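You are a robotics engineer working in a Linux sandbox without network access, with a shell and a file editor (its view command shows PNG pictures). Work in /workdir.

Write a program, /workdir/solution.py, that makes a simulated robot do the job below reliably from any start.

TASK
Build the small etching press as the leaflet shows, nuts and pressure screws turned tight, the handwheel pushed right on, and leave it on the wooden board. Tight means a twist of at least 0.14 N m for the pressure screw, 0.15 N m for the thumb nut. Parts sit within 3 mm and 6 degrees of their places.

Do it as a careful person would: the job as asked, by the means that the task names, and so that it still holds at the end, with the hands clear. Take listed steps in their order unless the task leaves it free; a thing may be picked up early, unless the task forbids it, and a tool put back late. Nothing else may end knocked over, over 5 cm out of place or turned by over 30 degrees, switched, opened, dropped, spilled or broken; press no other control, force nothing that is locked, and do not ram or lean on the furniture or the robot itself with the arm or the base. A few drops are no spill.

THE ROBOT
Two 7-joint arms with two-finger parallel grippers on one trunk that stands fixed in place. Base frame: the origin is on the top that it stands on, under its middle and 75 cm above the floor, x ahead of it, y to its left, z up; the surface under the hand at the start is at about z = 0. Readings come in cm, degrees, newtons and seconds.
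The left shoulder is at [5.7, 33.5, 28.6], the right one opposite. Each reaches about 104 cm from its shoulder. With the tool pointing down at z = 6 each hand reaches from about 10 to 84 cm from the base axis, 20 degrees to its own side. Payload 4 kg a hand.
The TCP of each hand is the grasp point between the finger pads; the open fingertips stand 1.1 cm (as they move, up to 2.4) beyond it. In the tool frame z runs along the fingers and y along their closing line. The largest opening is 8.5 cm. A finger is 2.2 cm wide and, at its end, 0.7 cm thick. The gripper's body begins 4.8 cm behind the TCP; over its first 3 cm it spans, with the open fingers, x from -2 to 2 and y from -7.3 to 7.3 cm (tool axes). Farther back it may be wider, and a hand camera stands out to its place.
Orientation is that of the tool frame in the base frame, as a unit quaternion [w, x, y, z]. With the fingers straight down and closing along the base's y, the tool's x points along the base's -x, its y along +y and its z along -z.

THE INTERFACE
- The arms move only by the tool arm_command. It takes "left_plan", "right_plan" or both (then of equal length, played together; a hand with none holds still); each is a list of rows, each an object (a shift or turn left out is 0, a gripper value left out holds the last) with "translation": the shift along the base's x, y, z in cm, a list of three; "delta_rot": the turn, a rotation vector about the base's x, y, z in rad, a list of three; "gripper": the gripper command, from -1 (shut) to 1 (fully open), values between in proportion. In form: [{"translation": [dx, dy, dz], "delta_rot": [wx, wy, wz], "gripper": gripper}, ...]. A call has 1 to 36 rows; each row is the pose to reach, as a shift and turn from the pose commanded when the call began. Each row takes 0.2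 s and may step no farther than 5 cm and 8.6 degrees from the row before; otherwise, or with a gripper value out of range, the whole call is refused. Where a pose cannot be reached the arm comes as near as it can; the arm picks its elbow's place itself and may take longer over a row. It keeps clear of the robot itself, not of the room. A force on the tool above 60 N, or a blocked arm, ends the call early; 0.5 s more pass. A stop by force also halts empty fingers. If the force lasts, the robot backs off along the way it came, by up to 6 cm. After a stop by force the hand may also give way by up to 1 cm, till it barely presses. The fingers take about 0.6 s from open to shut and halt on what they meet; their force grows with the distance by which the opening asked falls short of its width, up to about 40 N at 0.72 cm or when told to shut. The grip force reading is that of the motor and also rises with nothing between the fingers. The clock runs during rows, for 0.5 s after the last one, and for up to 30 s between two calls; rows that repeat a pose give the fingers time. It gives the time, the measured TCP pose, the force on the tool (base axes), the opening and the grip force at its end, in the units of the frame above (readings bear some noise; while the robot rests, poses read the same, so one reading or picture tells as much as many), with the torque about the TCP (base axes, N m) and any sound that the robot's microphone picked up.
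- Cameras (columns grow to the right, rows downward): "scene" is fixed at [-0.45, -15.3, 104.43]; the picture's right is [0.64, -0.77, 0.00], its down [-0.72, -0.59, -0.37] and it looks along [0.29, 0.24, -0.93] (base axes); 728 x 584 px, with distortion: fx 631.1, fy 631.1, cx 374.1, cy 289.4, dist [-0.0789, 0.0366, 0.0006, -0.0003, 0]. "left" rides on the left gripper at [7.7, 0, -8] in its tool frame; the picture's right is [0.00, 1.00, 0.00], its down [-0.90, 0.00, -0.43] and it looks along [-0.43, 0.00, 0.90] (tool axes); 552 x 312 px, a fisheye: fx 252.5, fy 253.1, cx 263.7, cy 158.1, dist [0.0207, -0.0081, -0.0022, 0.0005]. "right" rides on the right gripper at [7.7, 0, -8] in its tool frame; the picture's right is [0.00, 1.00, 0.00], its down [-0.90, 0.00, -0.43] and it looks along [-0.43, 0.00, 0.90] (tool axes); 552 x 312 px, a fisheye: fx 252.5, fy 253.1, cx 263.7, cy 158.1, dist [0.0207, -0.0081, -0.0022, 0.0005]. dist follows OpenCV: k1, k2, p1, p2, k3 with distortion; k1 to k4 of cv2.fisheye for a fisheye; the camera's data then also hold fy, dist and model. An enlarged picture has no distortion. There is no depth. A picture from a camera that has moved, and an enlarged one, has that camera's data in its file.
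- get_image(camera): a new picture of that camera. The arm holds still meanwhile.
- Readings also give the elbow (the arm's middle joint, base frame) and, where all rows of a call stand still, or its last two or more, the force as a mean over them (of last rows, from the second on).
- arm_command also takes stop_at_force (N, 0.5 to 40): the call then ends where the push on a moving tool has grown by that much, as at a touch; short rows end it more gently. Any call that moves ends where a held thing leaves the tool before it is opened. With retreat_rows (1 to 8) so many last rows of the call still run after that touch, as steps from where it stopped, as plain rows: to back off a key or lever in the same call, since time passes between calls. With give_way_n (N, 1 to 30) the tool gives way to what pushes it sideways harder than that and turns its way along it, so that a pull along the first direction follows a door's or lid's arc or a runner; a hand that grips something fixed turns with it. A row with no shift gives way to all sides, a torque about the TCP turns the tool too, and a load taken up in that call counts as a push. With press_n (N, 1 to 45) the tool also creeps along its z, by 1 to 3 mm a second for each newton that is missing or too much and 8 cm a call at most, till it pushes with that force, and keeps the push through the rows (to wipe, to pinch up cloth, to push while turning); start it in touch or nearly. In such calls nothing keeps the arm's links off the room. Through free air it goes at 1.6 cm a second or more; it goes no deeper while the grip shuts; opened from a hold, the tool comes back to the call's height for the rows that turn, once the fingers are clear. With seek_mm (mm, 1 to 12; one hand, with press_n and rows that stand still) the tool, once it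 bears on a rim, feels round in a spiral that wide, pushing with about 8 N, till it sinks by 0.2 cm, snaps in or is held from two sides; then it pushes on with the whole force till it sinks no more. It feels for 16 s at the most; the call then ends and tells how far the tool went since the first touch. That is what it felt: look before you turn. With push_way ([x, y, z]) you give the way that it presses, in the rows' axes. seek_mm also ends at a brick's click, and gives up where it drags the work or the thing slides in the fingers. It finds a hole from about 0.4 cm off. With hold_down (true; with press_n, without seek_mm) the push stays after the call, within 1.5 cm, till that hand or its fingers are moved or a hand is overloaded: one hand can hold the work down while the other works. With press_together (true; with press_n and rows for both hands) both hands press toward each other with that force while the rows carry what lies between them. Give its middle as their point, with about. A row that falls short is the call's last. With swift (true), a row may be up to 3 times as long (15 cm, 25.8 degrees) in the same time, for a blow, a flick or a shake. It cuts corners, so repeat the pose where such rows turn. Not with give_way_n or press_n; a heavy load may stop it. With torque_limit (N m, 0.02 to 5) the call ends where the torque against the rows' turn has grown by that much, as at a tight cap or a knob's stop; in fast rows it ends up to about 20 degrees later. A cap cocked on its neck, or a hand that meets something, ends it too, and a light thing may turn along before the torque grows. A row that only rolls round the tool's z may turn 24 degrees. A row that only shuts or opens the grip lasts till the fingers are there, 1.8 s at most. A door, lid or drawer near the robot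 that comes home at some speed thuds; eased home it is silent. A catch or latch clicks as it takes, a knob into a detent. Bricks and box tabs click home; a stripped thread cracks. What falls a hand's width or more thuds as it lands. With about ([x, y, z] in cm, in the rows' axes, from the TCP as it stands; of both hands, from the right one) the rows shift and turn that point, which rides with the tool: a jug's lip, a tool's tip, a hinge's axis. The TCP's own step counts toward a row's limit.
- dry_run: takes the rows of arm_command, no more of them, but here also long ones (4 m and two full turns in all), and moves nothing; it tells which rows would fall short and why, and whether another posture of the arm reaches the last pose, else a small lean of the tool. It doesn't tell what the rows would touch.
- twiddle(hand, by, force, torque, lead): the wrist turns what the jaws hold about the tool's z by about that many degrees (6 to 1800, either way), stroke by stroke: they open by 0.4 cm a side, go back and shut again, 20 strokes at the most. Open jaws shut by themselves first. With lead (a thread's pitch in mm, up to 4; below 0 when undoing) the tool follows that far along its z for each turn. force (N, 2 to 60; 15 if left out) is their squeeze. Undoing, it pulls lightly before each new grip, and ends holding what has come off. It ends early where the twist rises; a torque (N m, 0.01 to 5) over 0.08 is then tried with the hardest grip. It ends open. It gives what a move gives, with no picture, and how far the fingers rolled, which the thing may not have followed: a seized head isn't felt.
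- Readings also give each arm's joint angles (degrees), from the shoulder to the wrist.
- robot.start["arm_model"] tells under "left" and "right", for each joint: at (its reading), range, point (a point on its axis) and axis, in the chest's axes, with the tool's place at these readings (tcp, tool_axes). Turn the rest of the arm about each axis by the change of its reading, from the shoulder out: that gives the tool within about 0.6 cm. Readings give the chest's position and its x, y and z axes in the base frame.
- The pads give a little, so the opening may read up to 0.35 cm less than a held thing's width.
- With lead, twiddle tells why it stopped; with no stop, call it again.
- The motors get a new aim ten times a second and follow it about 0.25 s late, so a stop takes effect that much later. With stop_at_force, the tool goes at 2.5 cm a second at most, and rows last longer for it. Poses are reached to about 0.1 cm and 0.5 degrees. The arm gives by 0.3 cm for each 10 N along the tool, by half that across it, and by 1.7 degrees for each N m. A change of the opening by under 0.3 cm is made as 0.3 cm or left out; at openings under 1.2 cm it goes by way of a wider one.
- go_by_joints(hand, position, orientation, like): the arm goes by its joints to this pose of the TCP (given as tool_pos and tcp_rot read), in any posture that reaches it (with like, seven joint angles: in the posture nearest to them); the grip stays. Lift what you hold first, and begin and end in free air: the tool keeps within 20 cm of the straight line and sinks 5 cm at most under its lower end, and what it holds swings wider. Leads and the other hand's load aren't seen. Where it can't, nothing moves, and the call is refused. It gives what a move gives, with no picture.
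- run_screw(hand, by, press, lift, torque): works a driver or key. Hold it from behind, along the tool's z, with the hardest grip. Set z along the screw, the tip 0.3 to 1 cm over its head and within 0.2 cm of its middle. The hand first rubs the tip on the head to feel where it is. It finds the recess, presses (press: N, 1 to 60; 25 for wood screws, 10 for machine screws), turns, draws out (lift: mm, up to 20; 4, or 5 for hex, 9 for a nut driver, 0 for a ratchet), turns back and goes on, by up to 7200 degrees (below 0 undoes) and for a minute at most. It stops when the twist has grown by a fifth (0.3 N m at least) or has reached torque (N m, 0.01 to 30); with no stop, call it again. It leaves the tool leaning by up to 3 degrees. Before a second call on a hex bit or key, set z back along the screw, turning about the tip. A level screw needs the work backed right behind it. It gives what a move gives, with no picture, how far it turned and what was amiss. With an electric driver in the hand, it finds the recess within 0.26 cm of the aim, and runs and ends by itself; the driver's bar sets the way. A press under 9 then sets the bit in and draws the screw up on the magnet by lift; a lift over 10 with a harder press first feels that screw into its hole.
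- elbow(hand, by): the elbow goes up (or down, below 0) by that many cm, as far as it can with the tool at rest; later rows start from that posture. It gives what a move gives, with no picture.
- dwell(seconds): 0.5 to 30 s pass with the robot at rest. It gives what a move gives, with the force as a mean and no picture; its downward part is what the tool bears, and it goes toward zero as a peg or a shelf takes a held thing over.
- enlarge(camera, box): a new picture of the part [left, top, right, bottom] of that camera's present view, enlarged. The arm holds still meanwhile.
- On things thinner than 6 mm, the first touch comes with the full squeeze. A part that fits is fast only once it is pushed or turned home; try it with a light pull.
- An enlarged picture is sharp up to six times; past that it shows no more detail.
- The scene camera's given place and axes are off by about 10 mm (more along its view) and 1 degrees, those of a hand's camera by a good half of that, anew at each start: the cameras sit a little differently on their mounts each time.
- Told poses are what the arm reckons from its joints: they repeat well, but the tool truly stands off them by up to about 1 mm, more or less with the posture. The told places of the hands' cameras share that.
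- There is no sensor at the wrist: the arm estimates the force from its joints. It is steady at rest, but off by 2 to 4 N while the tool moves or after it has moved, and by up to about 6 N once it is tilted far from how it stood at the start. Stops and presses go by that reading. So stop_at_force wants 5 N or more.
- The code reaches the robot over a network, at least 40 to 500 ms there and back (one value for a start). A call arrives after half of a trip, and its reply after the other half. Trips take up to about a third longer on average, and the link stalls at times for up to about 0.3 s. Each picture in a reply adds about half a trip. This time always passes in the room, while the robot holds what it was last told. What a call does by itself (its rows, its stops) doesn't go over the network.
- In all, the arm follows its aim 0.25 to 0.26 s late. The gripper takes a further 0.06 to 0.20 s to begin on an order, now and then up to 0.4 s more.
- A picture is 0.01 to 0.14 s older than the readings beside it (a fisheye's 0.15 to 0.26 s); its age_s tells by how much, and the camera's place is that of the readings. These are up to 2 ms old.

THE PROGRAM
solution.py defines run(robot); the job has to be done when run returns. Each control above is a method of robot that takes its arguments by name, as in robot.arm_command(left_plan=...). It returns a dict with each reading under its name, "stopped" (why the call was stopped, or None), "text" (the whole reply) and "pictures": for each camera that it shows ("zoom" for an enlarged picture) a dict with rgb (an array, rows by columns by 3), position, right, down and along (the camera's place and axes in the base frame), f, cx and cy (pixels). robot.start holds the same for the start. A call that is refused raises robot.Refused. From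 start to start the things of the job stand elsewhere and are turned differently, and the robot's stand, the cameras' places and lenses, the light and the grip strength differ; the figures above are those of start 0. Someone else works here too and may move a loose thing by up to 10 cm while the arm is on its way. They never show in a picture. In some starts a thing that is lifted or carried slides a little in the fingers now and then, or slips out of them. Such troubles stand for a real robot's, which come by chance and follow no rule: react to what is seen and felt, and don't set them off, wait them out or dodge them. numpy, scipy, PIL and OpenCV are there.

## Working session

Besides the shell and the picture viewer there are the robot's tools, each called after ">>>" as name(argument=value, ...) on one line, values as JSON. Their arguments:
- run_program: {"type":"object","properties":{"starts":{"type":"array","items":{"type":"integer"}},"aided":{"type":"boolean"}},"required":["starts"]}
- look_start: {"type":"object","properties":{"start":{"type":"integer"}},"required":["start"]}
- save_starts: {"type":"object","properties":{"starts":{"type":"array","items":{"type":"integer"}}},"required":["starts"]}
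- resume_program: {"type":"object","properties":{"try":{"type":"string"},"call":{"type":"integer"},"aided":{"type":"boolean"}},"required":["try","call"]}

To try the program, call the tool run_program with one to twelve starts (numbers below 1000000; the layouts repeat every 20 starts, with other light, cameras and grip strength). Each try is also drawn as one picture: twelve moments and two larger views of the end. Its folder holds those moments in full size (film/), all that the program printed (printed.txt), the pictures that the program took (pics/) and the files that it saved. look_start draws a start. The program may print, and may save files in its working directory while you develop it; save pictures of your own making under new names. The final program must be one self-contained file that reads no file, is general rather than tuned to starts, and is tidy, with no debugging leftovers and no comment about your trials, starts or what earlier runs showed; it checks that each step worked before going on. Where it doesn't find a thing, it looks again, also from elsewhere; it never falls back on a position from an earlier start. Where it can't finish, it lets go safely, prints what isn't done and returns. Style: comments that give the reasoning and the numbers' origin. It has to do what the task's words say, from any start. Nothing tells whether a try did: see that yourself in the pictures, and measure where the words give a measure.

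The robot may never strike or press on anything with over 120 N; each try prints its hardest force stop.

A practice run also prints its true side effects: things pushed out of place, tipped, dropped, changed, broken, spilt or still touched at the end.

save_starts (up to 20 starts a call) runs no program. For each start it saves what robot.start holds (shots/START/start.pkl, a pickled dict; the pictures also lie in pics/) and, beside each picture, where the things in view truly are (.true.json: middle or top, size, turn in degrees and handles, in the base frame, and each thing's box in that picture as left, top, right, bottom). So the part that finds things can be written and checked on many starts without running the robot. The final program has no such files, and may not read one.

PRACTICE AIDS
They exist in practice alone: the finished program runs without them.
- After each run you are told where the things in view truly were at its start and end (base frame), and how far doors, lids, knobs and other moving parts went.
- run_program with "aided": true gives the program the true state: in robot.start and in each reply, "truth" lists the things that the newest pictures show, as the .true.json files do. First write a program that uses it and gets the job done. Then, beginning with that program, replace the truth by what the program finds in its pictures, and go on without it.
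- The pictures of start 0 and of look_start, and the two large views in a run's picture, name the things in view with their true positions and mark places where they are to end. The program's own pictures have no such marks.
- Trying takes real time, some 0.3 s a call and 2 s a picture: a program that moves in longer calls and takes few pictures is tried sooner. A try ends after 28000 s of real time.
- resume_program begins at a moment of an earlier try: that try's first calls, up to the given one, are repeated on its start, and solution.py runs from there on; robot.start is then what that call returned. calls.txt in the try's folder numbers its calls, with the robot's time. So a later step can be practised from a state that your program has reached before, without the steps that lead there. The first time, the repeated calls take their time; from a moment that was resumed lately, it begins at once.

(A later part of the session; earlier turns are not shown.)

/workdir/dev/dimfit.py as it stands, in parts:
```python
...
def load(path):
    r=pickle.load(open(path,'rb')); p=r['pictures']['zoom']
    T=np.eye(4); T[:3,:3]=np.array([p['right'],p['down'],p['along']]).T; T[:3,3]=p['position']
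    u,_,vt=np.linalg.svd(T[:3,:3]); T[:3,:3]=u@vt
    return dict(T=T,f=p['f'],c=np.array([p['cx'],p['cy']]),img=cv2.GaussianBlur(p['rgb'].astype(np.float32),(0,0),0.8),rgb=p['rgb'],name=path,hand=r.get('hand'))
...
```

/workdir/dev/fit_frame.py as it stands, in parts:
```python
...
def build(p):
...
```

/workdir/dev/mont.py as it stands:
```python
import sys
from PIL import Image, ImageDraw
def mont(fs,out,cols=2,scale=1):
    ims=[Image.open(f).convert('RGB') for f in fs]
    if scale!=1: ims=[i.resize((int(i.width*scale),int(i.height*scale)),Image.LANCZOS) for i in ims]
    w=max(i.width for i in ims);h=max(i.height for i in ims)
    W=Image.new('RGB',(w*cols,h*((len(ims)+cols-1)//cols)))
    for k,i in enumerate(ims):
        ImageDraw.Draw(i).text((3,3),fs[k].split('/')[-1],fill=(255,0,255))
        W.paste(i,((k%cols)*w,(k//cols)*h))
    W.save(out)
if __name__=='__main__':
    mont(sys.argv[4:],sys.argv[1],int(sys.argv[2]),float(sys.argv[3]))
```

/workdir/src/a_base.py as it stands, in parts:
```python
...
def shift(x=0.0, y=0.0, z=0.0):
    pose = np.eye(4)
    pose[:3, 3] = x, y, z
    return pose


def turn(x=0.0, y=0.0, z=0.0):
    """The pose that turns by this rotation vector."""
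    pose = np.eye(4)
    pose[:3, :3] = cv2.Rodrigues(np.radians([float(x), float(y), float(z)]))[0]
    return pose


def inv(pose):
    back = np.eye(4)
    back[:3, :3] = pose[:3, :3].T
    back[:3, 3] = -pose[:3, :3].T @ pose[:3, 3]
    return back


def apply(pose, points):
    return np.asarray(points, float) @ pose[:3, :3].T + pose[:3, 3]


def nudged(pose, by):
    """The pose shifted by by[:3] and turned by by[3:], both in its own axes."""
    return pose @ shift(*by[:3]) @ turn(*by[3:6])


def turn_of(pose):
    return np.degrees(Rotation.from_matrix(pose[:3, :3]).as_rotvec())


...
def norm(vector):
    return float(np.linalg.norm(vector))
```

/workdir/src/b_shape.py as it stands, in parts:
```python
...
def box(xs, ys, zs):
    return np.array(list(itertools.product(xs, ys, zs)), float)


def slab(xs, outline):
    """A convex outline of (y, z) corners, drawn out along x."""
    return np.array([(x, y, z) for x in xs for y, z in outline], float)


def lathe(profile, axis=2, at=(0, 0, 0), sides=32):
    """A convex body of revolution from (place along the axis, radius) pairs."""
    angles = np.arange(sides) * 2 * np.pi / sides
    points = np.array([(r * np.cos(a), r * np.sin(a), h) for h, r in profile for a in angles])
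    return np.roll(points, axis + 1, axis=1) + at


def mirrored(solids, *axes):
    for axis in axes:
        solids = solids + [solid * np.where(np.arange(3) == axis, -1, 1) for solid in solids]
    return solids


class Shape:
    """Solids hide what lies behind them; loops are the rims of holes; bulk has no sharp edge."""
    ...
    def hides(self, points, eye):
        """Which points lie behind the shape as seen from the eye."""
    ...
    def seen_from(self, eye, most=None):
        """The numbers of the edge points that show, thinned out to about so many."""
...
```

View /tmp/a.png

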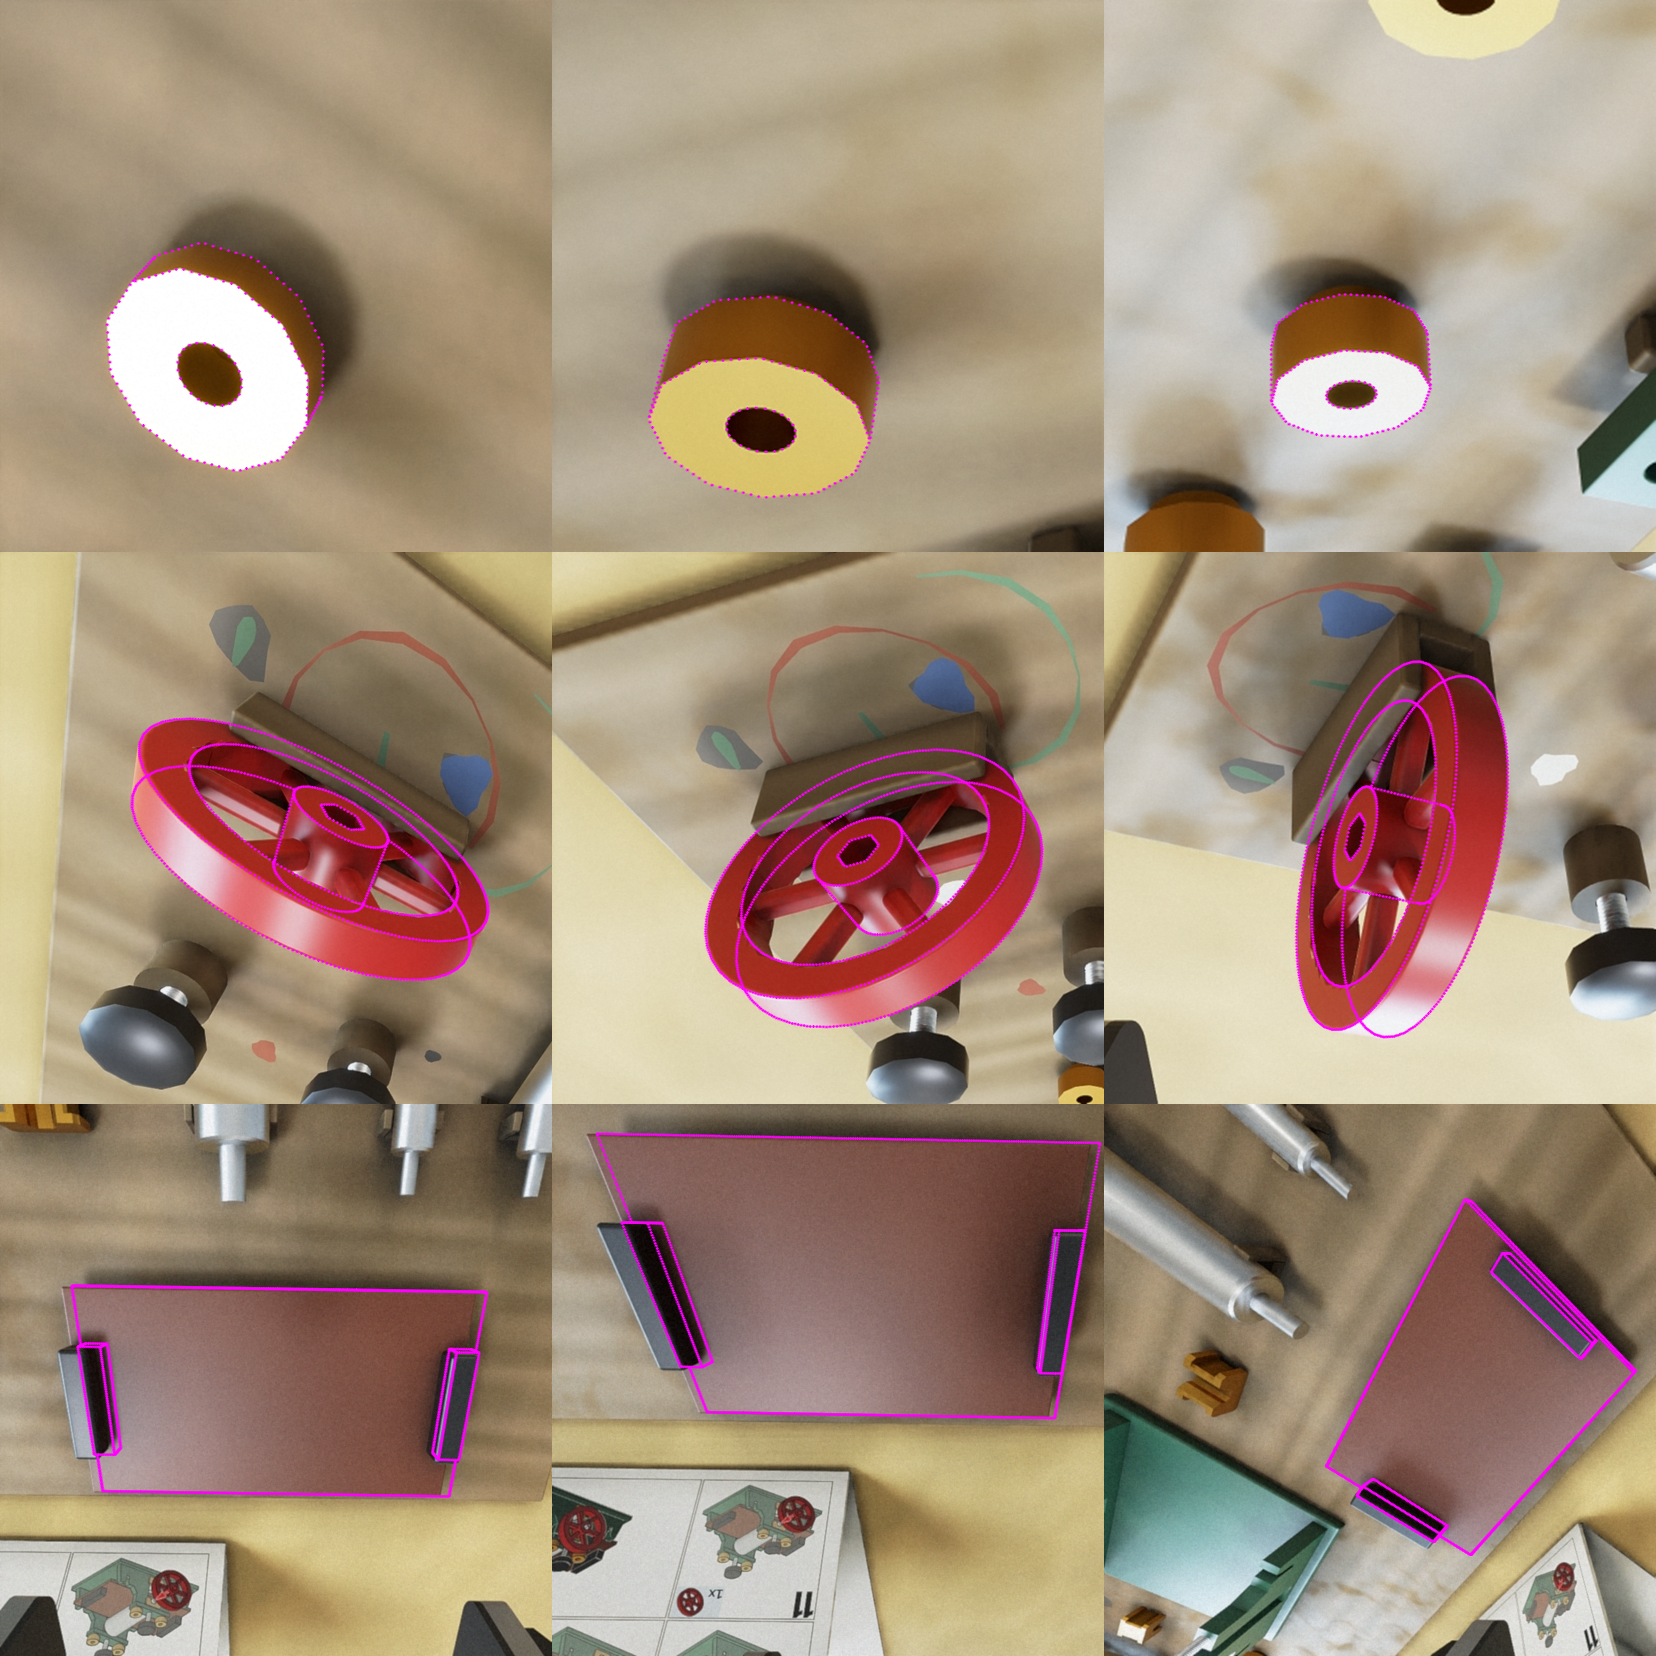

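```bash
cd /workdir
cat > src/c_kit.py <<'EOF'
BOARD = 0.9

def rim(radius, at, axis=2, sides=24):
    return lathe([(0, radius)], axis, at, sides)

def frame_shape():
    xs = (5.0, 6.0)
    cheek = [slab(xs, outline) for outline in (
        [(0, .8), (1.22, .8), (1.22, 1.4), (0, 1.4)],
        [(1.22, .8), (3.6, .8), (3.6, 7.8), (1.42, 7.8), (1.22, 7.5)],
        [(3.6, .8), (4.6, .8), (4.6, 4.6), (3.6, 5.8)],
        [(4.6, .8), (5.87, .8), (5.87, 4.1), (5.6, 4.6), (4.6, 4.6)],
        [(5.87, .8), (6.53, .8), (6.53, 2.9), (5.87, 2.9)],
        [(6.53, .8), (8.4, .8), (7.6, 4.6), (6.8, 4.6), (6.53, 4.1)])]
    stud = lathe([(7.8, .3), (9.55, .3), (9.7, .2)], at=(5.5, 2.7, 0), sides=16)
    return Shape(mirrored(cheek + [stud], 0, 1), bulk=[box((-6.6, 6.6), (-9, 9), (0, .8))])
EOF
cat > src/d_vision.py <<'EOF'
# ----------------------------------------------------------------------------------------------
# Vision: a shape is found and measured by laying its edges on those of a picture
# ----------------------------------------------------------------------------------------------

def camera_pose(data):
    pose = np.eye(4)
    axes = np.array([data['right'], data['down'], data['along']]).T
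    pose[:3, :3] = Rotation.from_matrix(axes).as_matrix()
    pose[:3, 3] = data['position']
    return pose


class Picture:
    """An enlarged (so undistorted) picture from a hand's camera."""

    def __init__(self, data, mount_error):
        self.told = camera_pose(data)
        self.pose = nudged(self.told, mount_error)
        self.focal = data['f']
        self.centre = np.array([data['cx'], data['cy']])
        self.image = cv2.GaussianBlur(data['rgb'].astype(np.float32), (0, 0), 0.9)
        self.size = np.array(self.image.shape[1::-1])

    def pixels(self, in_camera):
        return self.centre + self.focal * in_camera[..., :2] / np.maximum(in_camera[..., 2:], 0.1)

    def project(self, points):
        return self.pixels(apply(inv(self.pose), points))

    def covers(self, pixels, margin=5):
        return ((pixels > margin) & (pixels < self.size - margin)).all(axis=-1)

    def sample(self, pixels):
        return cv2.remap(self.image, pixels.astype(np.float32), None, cv2.INTER_LINEAR,
                         borderMode=cv2.BORDER_REPLICATE)

    def nearest_edges(self, pixels, along, reach):
        """Across each model edge: how many pixels off the picture's edge lies, and its weight."""
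        across = along[:, ::-1] * (-1, 1)
        step = max(0.5, reach / 20)
        steps = np.arange(-reach - 2 * step, reach + 2.01 * step, step)
        line = pixels[:, None] + steps[None, :, None] * across[:, None]
        colours = sum(self.sample(line + k * along[:, None]) for k in (-2, 0, 2)) / 3
        slope = np.linalg.norm(colours[:, 2:] - colours[:, :-2], axis=2) / (2 * step)
        before, here, after = slope[:, :-2], slope[:, 1:-1], slope[:, 2:]
        # Past 12 levels a pixel an edge is beyond doubt, so from there on nearness decides.
        merit = ((here >= after) & (here > before)) * np.minimum(here, 12 + 0.1 * here)
        merit = merit * np.exp(-(steps[2:-2] / reach) ** 2)
        best = np.arange(len(pixels)), merit.argmax(axis=1)
        bend = np.minimum(before[best] - 2 * here[best] + after[best], -1e-6)
        offset = steps[2:-2][best[1]] + step * 0.5 * (before[best] - after[best]) / bend
        # Grain and soft shadows stay under about 2.5 levels a pixel.
        weight = np.clip((here[best] - 2.5) / 6, 0, 1) * (merit[best] > 0)
        return across, np.where(weight > 0, offset, 0), weight


def edges_in(picture, shape, in_camera, screens, most):
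    """The shape's edge points that the picture shows: points, pixels and directions."""
    eye = inv(in_camera)[:3, 3]
    shown = shape.seen_from(eye, most)
    for screen, screen_pose in screens:
        to_screen = inv(screen_pose) @ picture.pose @ in_camera
        shown = shown[~screen.hides(apply(to_screen, shape.points[shown]), apply(to_screen, eye))]
    points = shape.points[shown]
    seen = apply(in_camera, points)
    pixels = picture.pixels(seen)
    along = picture.pixels(apply(in_camera, points + 0.01 * shape.ways[shown])) - pixels
    length = np.linalg.norm(along, axis=1)
    # An edge seen end on has no direction in the picture.
    keep = picture.covers(pixels) & (length > 0.002 * picture.focal / np.maximum(seen[:, 2], 0.1))
    return points[keep], pixels[keep], along[keep] / length[keep, None]


def adjust(shape, pictures, in_camera, spread, reach, screens=(), most=600):
    """Robust least squares for the unknowns x of in_camera(x, k), the shape's pose in camera k.

    spread says how far each unknown may be expected from 0, and reach how many pixels the edges
    may be off at first. Gives x, the share of edge points that then match, and x's scatter.
    """
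    spread = np.asarray(spread, float)
    x = np.zeros(len(spread))
    reaches = [r for r in reach * 0.6 ** np.arange(8) if r > 3.2] + [3, 2.5, 2.5]
    for reach in reaches:
        slopes, offsets, weights = [], [], []
        for k, picture in enumerate(pictures):
            points, pixels, along = edges_in(picture, shape, in_camera(x, k), screens, most)
            if len(points) < 12:
                continue
            across, offset, weight = picture.nearest_edges(pixels, along, reach)
            moved = [picture.pixels(apply(in_camera(x + 1e-3 * unit, k), points)) - pixels
                     for unit in np.eye(len(x))]
            slopes.append(1e3 * (np.array(moved) * across).sum(axis=2).T)
            offsets.append(offset)
            weights.append(weight)
        if not slopes:
            return x, 0.0, spread
        slope, offset, weight = np.vstack(slopes), np.hstack(offsets), np.hstack(weights)
        step = np.zeros(len(x))
        for _ in range(6):
            # Neighbouring points share their errors, so four of them count as one.
            trust = weight / (1 + ((slope @ step - offset) / (reach / 3)) ** 2) / 4
            firmness = slope.T @ (slope * trust[:, None]) + np.diag(spread ** -2)
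            step = np.linalg.solve(firmness, slope.T @ (trust * offset) - x / spread ** 2)
        x = x + step
    match = np.mean(np.minimum(1, 2 * weight) * (abs(slope @ step - offset) < 1.2))
    return x, float(match), np.sqrt(np.diag(np.linalg.inv(firmness)))


def plan_view(picture, level, centre, half, cell):
    """The edges of a level square as seen in the picture, with doubled angles (no sign)."""
    line = np.arange(-round(half / cell), round(half / cell) + 1) * cell
    xs, ys = np.meshgrid(centre[0] + line, centre[1] + line)
    pixels = picture.project(np.dstack([xs, ys, np.full_like(xs, level)]))
    image = cv2.GaussianBlur(picture.sample(pixels), (0, 0), 0.6)
    gx, gy = (cv2.Sobel(image, cv2.CV_32F, *way, scale=1 / 8) for way in ((1, 0), (0, 1)))
    field = np.dstack([(gx * gx - gy * gy).sum(2), 2 * (gx * gy).sum(2)])
    # Saturating at about 7 levels a cell makes faint and glaring edges count alike.
    field /= np.linalg.norm(field, axis=2, keepdims=True) + 7 ** 2
    return field * picture.covers(pixels, 2)[..., None]


def scan(picture, shape, stances, level, centre, half, cell, tile=None, keep=3):
    """The likeliest poses within a square, best first. A stance is a pose at x = y = 0."""
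    tiles = max(1, round(2 * half / tile)) if tile else 1
    span = math.ceil(half / tiles / cell)
    radius = np.linalg.norm(shape.corners, axis=1).max()
    pad = math.ceil(1.5 * radius / cell) + 2
    eye = picture.pose[:3, 3]
    found = []
    for i, j in itertools.product(range(tiles), repeat=2):
        middle = np.array(centre[:2]) + (np.array([i, j]) - (tiles - 1) / 2) * 2 * span * cell
        field = plan_view(picture, level, middle, (span + pad) * cell, cell)
        scores = []
        for stance in stances:
            pose = shift(*middle) @ stance
            shown = shape.seen_from(apply(inv(pose), eye), 200)
            ends = [apply(pose, shape.points[shown] + k * shape.ways[shown]) - eye
                    for k in (0, 0.01)]
            start, end = (eye[:2] + ray[:, :2] * (level - eye[2]) / ray[:, 2:] for ray in ends)
            angle = 2 * np.arctan2(*(end - start).T[::-1])
            cells = np.clip(np.round((start - middle) / cell).astype(int) + pad, 0, 2 * pad)
            low, high = cells.min(axis=0), cells.max(axis=0)
            stencil = np.zeros((*(high - low + 1)[::-1], 2), np.float32)
            np.add.at(stencil, tuple((cells - low).T[::-1]),
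                      -np.c_[np.cos(angle), np.sin(angle)] / len(angle))
            part = field[low[1]:high[1] + 2 * span + 1, low[0]:high[0] + 2 * span + 1]
            scores.append(cv2.matchTemplate(np.ascontiguousarray(part), stencil, cv2.TM_CCORR))
        best, which = np.max(scores, axis=0), np.argmax(scores, axis=0)
        apart = 2 * round(0.4 / cell) + 1
        for row, column in np.argwhere(best >= cv2.dilate(best, np.ones((apart, apart)))):
            at = middle + (np.array([column, row]) - span) * cell
            found.append((best[row, column], at, which[row, column]))
    found.sort(key=lambda entry: -entry[0])
    return [(float(score), shift(*at) @ stances[k]) for score, at, k in found[:keep]]


EOF
cat > src/e_arm.py <<'EOF'
DOWN = turn(y=180)

def tool_pose(x, y, z, yaw=0.0):
    return shift(x, y, z) @ turn(z=yaw) @ DOWN

class Arm:
    def __init__(self, robot, side):
        self.robot, self.side = robot, side
        self.note(robot.start)
        self.lens = robot.start['pictures'][side]
        self.mount = inv(self.pose) @ camera_pose(self.lens)
        self.mount_error = np.zeros(6)

    def note(self, reply):
        self.reply = reply
        read = lambda name: np.array(reply[f'{self.side}_{name}'], float)
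        self.pose = shift(*read('tool_pos'))
        self.pose[:3, :3] = Rotation.from_quat(np.roll(read('tcp_rot'), -1)).as_matrix()
        self.joints, self.force = read('joint angles'), read('force')
        self.opening = float(read('opening'))
        return reply

    def rows(self, goal, step=3.0):
        way = goal[:3,3]-self.pose[:3,3]; spin = turn_of(goal @ inv(self.pose))
        n = max(1, math.ceil(norm(way)/step), math.ceil(norm(spin)/7))
        return [dict(translation=list(way*k/n), delta_rot=list(np.radians(spin)*k/n)) for k in range(1,n+1)]

    def go(self, goal, grip=None, step=3.0, rest=1, **kw):
        rows = self.rows(goal, step); rows += [dict(rows[-1]) for _ in range(rest)]
        if grip is not None:
            for r in rows: r['gripper'] = grip/8.5*2-1
        return self.note(self.robot.arm_command(**{self.side+'_plan': rows}, **kw))

    def look(self, points):
        rays = apply(inv(nudged(self.pose @ self.mount, self.mount_error)), points)
        off = np.hypot(rays[:, 0], rays[:, 1])[:, None]
        pixels = (self.lens['cx'], self.lens['cy']) + self.lens['f'] * np.arctan2(off, rays[:, 2:]) * rays[:, :2] / (off + 1e-9)
        size = self.lens['rgb'].shape[1::-1]
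        corners = np.clip([pixels.min(0), pixels.max(0)], 0, size)
        return self.snap([int(v) for v in corners.ravel()])

    def snap(self, box):
        self.raw = self.robot.enlarge(camera=self.side, box=box)
        return Picture(self.raw['pictures']['zoom'], self.mount_error)
EOF
cat src/a_base.py src/b_shape.py src/c_kit.py src/d_vision.py src/e_arm.py > solution.py; cat >> solution.py <<'EOF'
import pickle
from PIL import Image
def run(robot):
    L,R=Arm(robot,'left'),Arm(robot,'right')
    def save(a,n):
        r=dict(a.raw); r['tool']=a.pose; r['opening']=a.opening; r['joints']=a.joints
        pickle.dump(r,open(n+'.pkl','wb')); Image.fromarray(r['pictures']['zoom']['rgb']).save(n+'.png')
        z=r['pictures']['zoom']; print(n,z['f'],z['cx'],z['cy'],z['rgb'].shape, 'mount',np.round((inv(a.pose)@camera_pose(z))[:3,3],3),np.round(turn_of(inv(a.pose)@camera_pose(z)),2))
    def st(a,t): print(t,a.reply['time_s'],np.round(a.pose[:3,3],2),np.round(turn_of(a.pose@inv(DOWN)),2),a.joints,a.force,a.opening,a.reply['stopped'])
    print(robot.dry_run(right_plan=[dict(translation=[-25,-16,-26])]))
    print(robot.dry_run(right_plan=[dict(translation=[-5,0,0]),dict(translation=[-5,0,0],delta_rot=[0,0,-2.]),dict(translation=[-5,0,0],delta_rot=[0,0,-4.])])['text'])
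    R.go(tool_pose(35,-50,30,-60)); st(R,'park')
    F=np.array([31.8,11.1,0.9]); fr=box((-7,7),(-9,9),(0,10))+F
    L.go(tool_pose(36,11,32)); L.snap([0,0,552,312]); save(L,'wide0'); L.snap([60,0,480,240]); save(L,'wide1')
    for n,(dx,dy,z,yaw) in enumerate([(0,0,24,0),(3,3,20,60),(-3,0,24,120),(0,-3,21,180),(3,2,23,240)]):
        L.go(tool_pose(F[0]+dx,F[1]+dy,z,yaw)); st(L,'cal'); L.look(fr); save(L,f'cal{n}')
    L.go(tool_pose(31.8,11.1,20,90)); st(L,'m0')
    for k in range(2): L.note(robot.dwell(seconds=0.5)); st(L,'dwell')
    for d in [(.05,0,0),(.05,0,0),(.05,0,0),(-.05,0,0),(-.05,0,0),(-.05,0,0),(0,.1,0),(0,-.1,0),(0,0,-3),(0,0,3),(0,0,-3)]:
        g=shift(*d)@L.pose; L.go(g); st(L,str(d)); print('   err',np.round(L.pose[:3,3]-g[:3,3],2))
    L.go(tool_pose(30,25,20,90))
    for w in (8.5,5,3,1.6,0):
        L.go(L.pose,grip=w,rest=3); st(L,'grip'); L.snap([140,170,400,312]); save(L,f'fing{w}')
    for n,(p,half,yaw) in enumerate([((41.3,34.6,3),10,60),((41.3,34.6,3),10,120),((26.8,33.1,3),7,60),((26.8,33.1,3),7,130),((27,40.1,2.4),7,130),((27,40.1,2.4),7,180)]):
        L.go(tool_pose(p[0]+(3 if n>1 else 0),p[1],19,yaw),grip=8.5); st(L,'p'); L.look(box(*[(-half,half)]*2,(0,1))+p); save(L,f'p{n}')
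    # left hand seen from the right hand and the scene camera
    L.go(tool_pose(35,25,22,90)); L.go(tool_pose(33,20,16,0)); st(L,'pose')
    R.raw=robot.enlarge(camera='scene',box=[170,100,370,300]); save(R,'hand_s')
    R.go(shift(33,-15,24)@turn(z=90)@turn(y=-45)@DOWN if 0 else tool_pose(35,-20,26,-10)); 
    R.go(shift(33,-6,20)@turn(z=60)@turn(y=-45)@DOWN); st(R,'see'); R.look(box((-13,13),(-9,9),(-3,20))+(33,20,16)); save(R,'hand0')
    L.go(tool_pose(33,20,16,90),grip=2); R.look(box((-13,13),(-9,9),(-3,20))+(33,20,16)); save(R,'hand1')
    L.go(tool_pose(33,20,16,0),grip=2); R.look(box((-13,13),(-9,9),(-3,20))+(33,20,16)); save(R,'hand2')
    R.go(tool_pose(34,-20,24,-10)); R.go(tool_pose(32,-21,22,-160)); R.go(shift(28,-21,18)@turn(z=-180)@turn(y=-25)@DOWN); st(R,'w'); R.look(box((-5,5),(-5,5),(-5,5))+(23.8,-20.9,4.9)); save(R,'wheelback')
    g=tool_pose(32,-10,25,-100); q=Rotation.from_matrix(g[:3,:3]).as_quat()
    r=robot.go_by_joints(hand='right',position=list(g[:3,3]),orientation=list(np.roll(q,1)),like=[40,20,0,95,0,65,40]); R.note(r); print(r['text'])
    for g in [tool_pose(32,-10,15,-100),tool_pose(32,10,28,-100),tool_pose(32,-10,25,-100)]:
        L.go(tool_pose(35,45,28,60)); R.go(g); st(R,'after')
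EOF
```

```text
(no output)
```

>>> run_program(starts=[0])

```text
start 0: the program ran to its end; ended at 113 s after 74 calls; force stops 0; side effects: none; picture: runs/004_start0/film.png
truly, at the start (base frame, cm): small press frame middle [31.8, 11.1, 5.8], turned -90.0 degrees; wooden board top [32.8, 11.1, 0.0], turned -90.0 degrees; bearing block middle [22.8, 25.6, 1.7], turned -90.0 degrees; bearing block middle [22.8, -3.4, 1.7], turned 90.0 degrees; guide roller middle [26.8, 40.1, 2.4], turned -90.0 degrees; bearing block middle [29.8, 25.6, 1.7], turned -90.0 degrees; bearing block middle [29.8, -3.4, 1.7], turned 90.0 degrees; guide roller middle [26.8, 45.1, 2.4], turned -90.0 degrees; lower roller middle [26.8, 33.1, 3.0], turned -90.0 degrees; upper roller middle [27.6, -10.9, 3.4], turned -90.0 degrees; press bed middle [41.3, 34.6, 3.2], turned -90.0 degrees; handwheel middle [23.8, -20.9, 4.9], turned -90.0 degrees; press bridge middle [45.0, -7.3, 2.0], turned -90.0 degrees; press bridge middle [45.0, -18.5, 2.0], turned -90.0 degrees; pressure screw middle [31.8, -17.9, 3.3], turned -90.0 degrees; thumb nut middle [37.9, -2.5, 1.6], turned 1.0 degrees
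truly, at the end (base frame, cm): small press frame middle [31.8, 11.1, 5.8], turned -90.0 degrees; wooden board top [32.8, 11.1, 0.0], turned -90.0 degrees; bearing block middle [22.8, 25.6, 1.7], turned -90.0 degrees; bearing block middle [22.8, -3.4, 1.7], turned 90.0 degrees; guide roller middle [26.8, 40.1, 2.4], turned -90.0 degrees; bearing block middle [29.8, 25.6, 1.7], turned -90.0 degrees; bearing block middle [29.8, -3.4, 1.7], turned 90.0 degrees; guide roller middle [26.8, 45.1, 2.4], turned -90.0 degrees; lower roller middle [26.8, 33.1, 3.0], turned -90.0 degrees; upper roller middle [27.6, -10.9, 3.4], turned -90.0 degrees; press bed middle [41.3, 34.6, 3.2], turned -90.0 degrees; handwheel middle [23.8, -20.9, 4.9], turned -90.0 degrees; press bridge middle [45.0, -7.3, 2.0], turned -90.0 degrees; press bridge middle [45.0, -18.5, 2.0], turned -90.0 degrees; pressure screw middle [31.8, -17.9, 3.3], turned -90.0 degrees; thumb nut middle [37.9, -2.5, 1.6], turned 1.0 degrees
.14   0.   129.95] [-22.5   1.1 -22.  130.2   0.5  48.9  50.2] [ 0.5 -0.2 -0.4] 8.51 None
p3 648.5 205.8 358.4 (552, 552, 3) mount [ 7.773e+00  7.000e-03 -8.024e+00] [-19.95 -19.95  88.38]
p 60.6 [29.93 40.18 18.97] [  0.29   0.14 129.95] [-30.5   2.4 -13.9 128.9   0.7  49.   66.3] [-0.3 -1.   1.2] 8.51 None
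p4 659.2 209.9 368.7 (552, 552, 3) mount [ 7.765  0.028 -8.042] [-19.82 -19.98  88.39]
p 63.3 [30.04 40.02 19.03] [   0.18    0.18 -179.89] [-27.7   2.1 -11.6 129.    0.7  48.8  15.7] [-0.1 -2.7  0.4] 8.51 None
p5 903.9 278.6 324.7 (552, 552, 3) mount [ 7.716  0.049 -8.015] [-19.9  -19.98  88.38]
pose 70.3 [32.93 20.   15.98] [-0.23  0.11  0.11] [-16.2  18.5 -51.2 124.   20.   45.8 132.2] [ 1.3 -0.8  0.7] 8.51 None
hand_s 1807.5 666.3 550.6 (581, 728, 3) mount [ 47.576 -13.531 -74.566] [  2.93  32.09 167.23]
see 79.3 [33.22 -7.15 20.54] [ 22.   -37.68  51.54] [-40.   32.4 -93.  145.  111.7  22.8  88.8] [-1.7  0.1  0. ] 8.51 None
hand0 374.1 4.4 101.0 (552, 552, 3) mount [ 7.702 -0.043 -7.973] [-20.05 -19.91  88.28]
hand1 374.1 4.4 101.0 (552, 552, 3) mount [ 7.69  -0.037 -7.975] [-20.04 -19.91  88.29]
hand2 374.1 4.4 101.0 (552, 552, 3) mount [ 7.696 -0.038 -7.967] [-20.05 -19.9   88.3 ]
w 97.3 [ 27.93 -21.05  18.01] [ -38.66    0.18 -175.68] [-13.1  26.5 -43.  113.3   5.8  68.9 -33.3] [ 1.8  0.  -0.7] 8.51 None
wheelback 781.1 285.8 426.8 (552, 552, 3) mount [ 7.736  0.026 -7.952] [-19.93 -19.88  88.29]
time_s: 102.0
left_tool_pos: [32.99, 20.02, 15.94]
left_tcp_rot: [0.001, -0.003, 1.0, -0.002]
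left_force: [0.0, 0.1, 0.4]
left_moment: [-0.04, 0.12, -0.05]
left_opening: 2.03
left_grasp_force: 0.0
left_joint angles: [-16.1, 18.4, -51.0, 124.2, 19.9, 45.5, 132.2]
left_elbow: [18.11, 37.31, 68.71]
right_tool_pos: [32.0, -10.0, 24.99]
right_tcp_rot: [0.002, 0.767, 0.642, 0.002]
right_force: [0.4, -0.3, -0.4]
right_moment: [0.02, -0.02, -0.11]
right_opening: 8.51
right_grasp_force: 0.0
right_joint angles: [39.2, 9.1, -2.6, 107.8, 0.7, 63.0, 37.7]
right_elbow: [11.5, -29.21, 70.1]
chest position: [-0.01, -0.01, 28.58]
chest axes: [[1.0, 0.0, 0.0], [0.0, 1.0, 0.0], [0.0, 0.0, 1.0]]
after 106.3 [ 31.97 -10.03  14.99] [ -0.13   0.39 -99.65] [ 38.5  18.   -3.2 118.1   1.   44.   38. ] [ 0.5 -0.4  1.4] 8.51 None
after 109.8 [31.98 10.02 28.05] [  -0.13   -0.26 -100.14] [56.1 28.  -4.5 74.5  2.3 77.7 19.2] [ 0.  -0.7  0.9] 8.51 None
after 112.9 [ 32.06 -10.09  24.95] [   0.13    0.   -100.23] [ 38.9   9.1  -2.6 107.8   0.4  63.   38.2] [-0.1 -1.2  0.1] 8.51 None
```

```bash
cd /workdir/runs/004_start0; head -62 printed.txt | cut -c1-420; python3 ../../dev/mont.py /tmp/a.png 3 1 wide0.png wide1.png wheelback.png fing8.5.png fing3.png fing0.png hand0.png hand1.png hand2.png
```

```text
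{'stopped': None, 'text': 'right hand would fall short: row 1 (row 1: joint 4 at its end (1 is at the shoulder); short by 9.0 cm and 0.0 degrees; no clear posture reaches the last pose from here; it does with the tool turned by [-21.0, 21.0, 0.0] degrees about the base axes)', 'right hand would fall short': 'row 1 (row 1: joint 4 at its end (1 is at the shoulder); short by 9.0 cm and 0.0 degrees; no clear posture rea
every row is in reach
park 3.5 [ 35.03 -49.97  29.96] [  0.    -0.12 -60.26] [-40.8   5.4 -11.3 102.5   1.1  72.2 149. ] [ 0.6 -1.3  0.6] 8.51 None
wide0 128.7 275.8 275.8 (552, 552, 3) mount [ 7.62 -0.04 -8.02] [-20.06 -19.96  88.3 ]
wide1 207.4 260.5 335.3 (552, 552, 3) mount [ 7.61 -0.02 -8.03] [-20.03 -19.98  88.28]
cal 7.5 [31.95 11.06 23.98] [0. 0. 0.] [ -5.4  16.1 -56.1 108.8  15.   62.8 123.3] [ 2.8  0.2 -0.1] 8.51 None
cal0 589.5 274.9 368.0 (552, 552, 3) mount [ 7.65 -0.04 -8.04] [-20.03 -20.01  88.27]
cal 10.4 [34.77 14.09 19.95] [-0.    0.12 59.84] [  1.6  16.8 -39.  112.9  12.7  54.7  73.4] [-0.8 -1.5  1.3] 8.51 None
cal1 396.8 267.3 376.4 (552, 552, 3) mount [ 7.716 -0.072 -8.027] [-20.03 -19.97  88.35]
cal 13.2 [28.77 11.1  24.04] [ -0.14  -0.42 120.25] [ 15.1   7.8 -32.2 112.8   5.1  60.8  10.1] [ 0.9 -0.8 -0.6] 8.51 None
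cal2 504.0 326.9 408.8 (552, 552, 3) mount [ 7.809 -0.038 -8.   ] [-20.09 -20.    88.19]
cal 16.0 [31.78  8.14 20.99] [ -0.18   0.36 179.88] [ 25.9  14.8 -21.9 110.1   6.5  56.1 -50.6] [1.4 0.4 0.2] 8.51 None
cal3 508.0 370.0 339.1 (552, 552, 3) mount [ 7.756  0.067 -8.034] [-19.89 -20.02  88.28]
cal 18.9 [34.84 13.1  23.07] [  -0.14   -0.42 -119.9 ] [ 26.3  11.1  -9.2 109.4   1.7  59.4 -96.3] [ 0.7 -1.1  0.1] 8.51 None
cal4 549.0 344.1 309.6 (552, 552, 3) mount [ 7.689  0.089 -7.996] [-19.93 -20.    88.33]
m0 24.3 [31.79 11.07 19.99] [-0.38 -0.25 90.16] [  9.7  15.4 -37.5 114.1  11.9  53.9  36.7] [ 2.2 -0.5  1.4] 8.51 None
dwell 25.4 [31.8  11.07 20.  ] [-0.25 -0.25 90.16] [  9.7  15.4 -37.5 114.1  11.8  53.9  36.7] [ 2.2 -0.7  1.5] 8.51 None
dwell 26.4 [31.8  11.07 20.  ] [-0.25 -0.25 90.16] [  9.7  15.4 -37.5 114.1  11.8  53.9  36.7] [ 2.3 -0.6  1.4] 8.51 None
(0.05, 0, 0) 27.4 [31.8  11.07 20.  ] [-0.25 -0.25 90.16] [  9.7  15.4 -37.5 114.1  11.8  53.9  36.7] [ 2.2 -0.6  1.4] 8.51 None
   err [-0.05  0.    0.  ]
(0.05, 0, 0) 28.4 [31.88 11.11 19.98] [-0.25 -0.25 90.16] [  9.5  15.4 -37.5 114.1  11.8  53.9  36.8] [ 1.9 -0.4  0.3] 8.51 None
   err [ 0.03  0.04 -0.02]
(0.05, 0, 0) 29.3 [31.92 11.05 19.98] [-0.25 -0.25 90.16] [  9.7  15.5 -37.4 113.9  11.9  53.9  36.7] [0.7 0.4 0.2] 8.51 None
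   err [-0.01 -0.06  0.  ]
(-0.05, 0, 0) 30.3 [31.88 11.09 19.98] [-0.25 -0.25 90.16] [  9.6  15.4 -37.4 114.1  11.9  53.9  36.7] [0.9 0.5 0.2] 8.51 None
   err [0.01 0.04 0.  ]
(-0.05, 0, 0) 31.3 [31.88 11.09 19.96] [-0.25 -0.25 90.16] [  9.6  15.5 -37.4 114.1  11.9  53.9  36.7] [1.  0.5 0.2] 8.51 None
   err [ 0.05  0.   -0.02]
(-0.05, 0, 0) 32.2 [31.75 11.08 19.95] [-0.25 -0.25 90.16] [  9.7  15.3 -37.5 114.3  11.8  53.8  36.7] [ 1.6  0.6 -0.1] 8.51 None
   err [-0.08 -0.01 -0.01]
(0, 0.1, 0) 33.2 [31.83 11.17 19.95] [-0.25 -0.25 90.16] [  9.5  15.3 -37.5 114.2  11.8  53.8  36.8] [1.6 0.7 1.2] 8.51 None
   err [ 0.08 -0.01  0.  ]
(0, -0.1, 0) 34.2 [31.76 11.07 19.95] [-0.25 -0.25 90.16] [  9.7  15.3 -37.5 114.2  11.8  53.8  36.7] [2.5 0.9 0.9] 8.51 None
   err [-0.07  0.    0.  ]
(0, 0, -3) 35.1 [31.78 11.09 16.91] [-0.25 -0.13 89.84] [ 11.4  18.6 -36.2 117.2  14.7  48.3  34.1] [0.8 0.2 2. ] 8.51 None
   err [ 0.02  0.02 -0.04]
(0, 0, 3) 36.1 [31.79 11.06 19.94] [-0.38 -0.13 89.84] [  9.6  15.4 -37.5 114.2  11.8  53.8  37. ] [ 2.1 -0.8 -0.4] 8.51 None
   err [ 0.01 -0.03  0.03]
(0, 0, -3) 37.1 [31.77 11.03 16.94] [-0.25 -0.13 90.  ] [ 11.5  18.6 -36.1 117.2  14.7  48.4  34.1] [ 1.1 -0.8  0.8] 8.51 None
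   err [-0.02 -0.03  0.  ]
grip 40.2 [30.03 25.06 19.95] [-0.13 -0.13 89.84] [-13.9   2.3 -32.6 126.9   1.6  51.1  70.5] [ 1.8 -0.4  0. ] 8.51 None
fing8.5 423.5 259.3 101.1 (552, 552, 3) mount [ 7.74  -0.055 -8.05 ] [-20.05 -19.94  88.29]
grip 42.2 [30.04 25.06 19.95] [-0.13 -0.13 89.84] [-13.9   2.3 -32.6 126.9   1.6  51.1  70.5] [ 1.9 -0.5  0. ] 5.04 None
fing5 423.5 259.3 101.1 (552, 552, 3) mount [ 7.74  -0.055 -8.05 ] [-20.05 -19.95  88.29]
grip 44.1 [30.03 25.06 19.95] [-0.13 -0.13 89.84] [-13.9   2.3 -32.6 126.9   1.6  51.1  70.4] [ 1.9 -0.3  0.1] 3.04 None
fing3 423.5 259.3 101.1 (552, 552, 3) mount [ 7.74  -0.055 -8.04 ] [-20.05 -19.94  88.29]
grip 46.0 [30.03 25.06 19.95] [-0.13 -0.13 89.84] [-13.9   2.3 -32.6 126.9   1.6  51.1  70.4] [ 1.9 -0.4  0. ] 1.63 None
fing1.6 423.5 259.3 101.1 (552, 552, 3) mount [ 7.74  -0.055 -8.04 ] [-20.05 -19.94  88.29]
grip 47.8 [30.03 25.06 19.95] [-0.13 -0.13 89.84] [-13.9   2.3 -32.6 126.9   1.6  51.1  70.4] [ 1.8 -0.4  0. ] 0.0 None
fing0 423.5 259.3 101.1 (552, 552, 3) mount [ 7.74  -0.055 -8.04 ] [-20.05 -19.94  88.29]
p 49.9 [41.3  34.64 19.01] [ 0.12  0.12 60.1 ] [-25.3  17.  -28.1 112.6  10.1  52.9 112. ] [-0.5 -1.2  1.4] 8.51 None
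p0 423.5 293.4 375.2 (552, 552, 3) mount [ 7.738 -0.052 -8.015] [-20.1  -20.1   88.28]
p 52.8 [41.27 34.54 19.02] [  0.28  -0.14 120.25] [-15.2  15.4 -15.6 112.9   5.4  52.4  56.7] [ 0.9  0.  -0.5] 8.51 None
p1 421.8 263.2 374.5 (552, 552, 3) mount [ 7.723 -0.022 -8.055] [-19.9  -19.96  88.37]
p 55.7 [29.79 33.1  19.02] [-0.36  0.24 59.75] [-2.520e+01  1.000e+00 -2.420e+01  1.302e+02  1.000e-01  4.900e+01
  1.213e+02] [ 4.5 -0.9  1.1] 8.51 None
p2 613.6 207.2 442.3 (552, 552, 3) mount [ 7.697 -0.098 -8.02 ] [-20.09 -19.91  88.39]
p 58.9 [29.88 33.11 19.01] [  0.14   0.   129.95] [-22.5   1.1 -22.  130.2   0.5  48.9  50.2] [ 0.5 -0.2 -0.4] 8.51 None
p3 648.5 205.8 358.4 (552, 552, 3) mount [ 7.773e+00  7.000e-03 -8.024e+00] [-19.95 -19.95  88.38]
p 60.6 [29.93 40.18 18.97] [  0.29   0.14 129.95] [-30.5   2.4 -13.9 128.9   0.7  49.   66.3] [-0.3 -1.   1.2] 8.51 None
p4 659.2 209.9 368.7 (552, 552, 3) mount [ 7.765  0.028 -8.042] [-19.82 -19.98  88.39]
p 63.3 [30.04 40.02 19.03] [   0.18    0.18 -179.89] [-27.7   2.1 -11.6 129.    0.7  48.8  15.7] [-0.1 -2.7  0.4] 8.51 None
```

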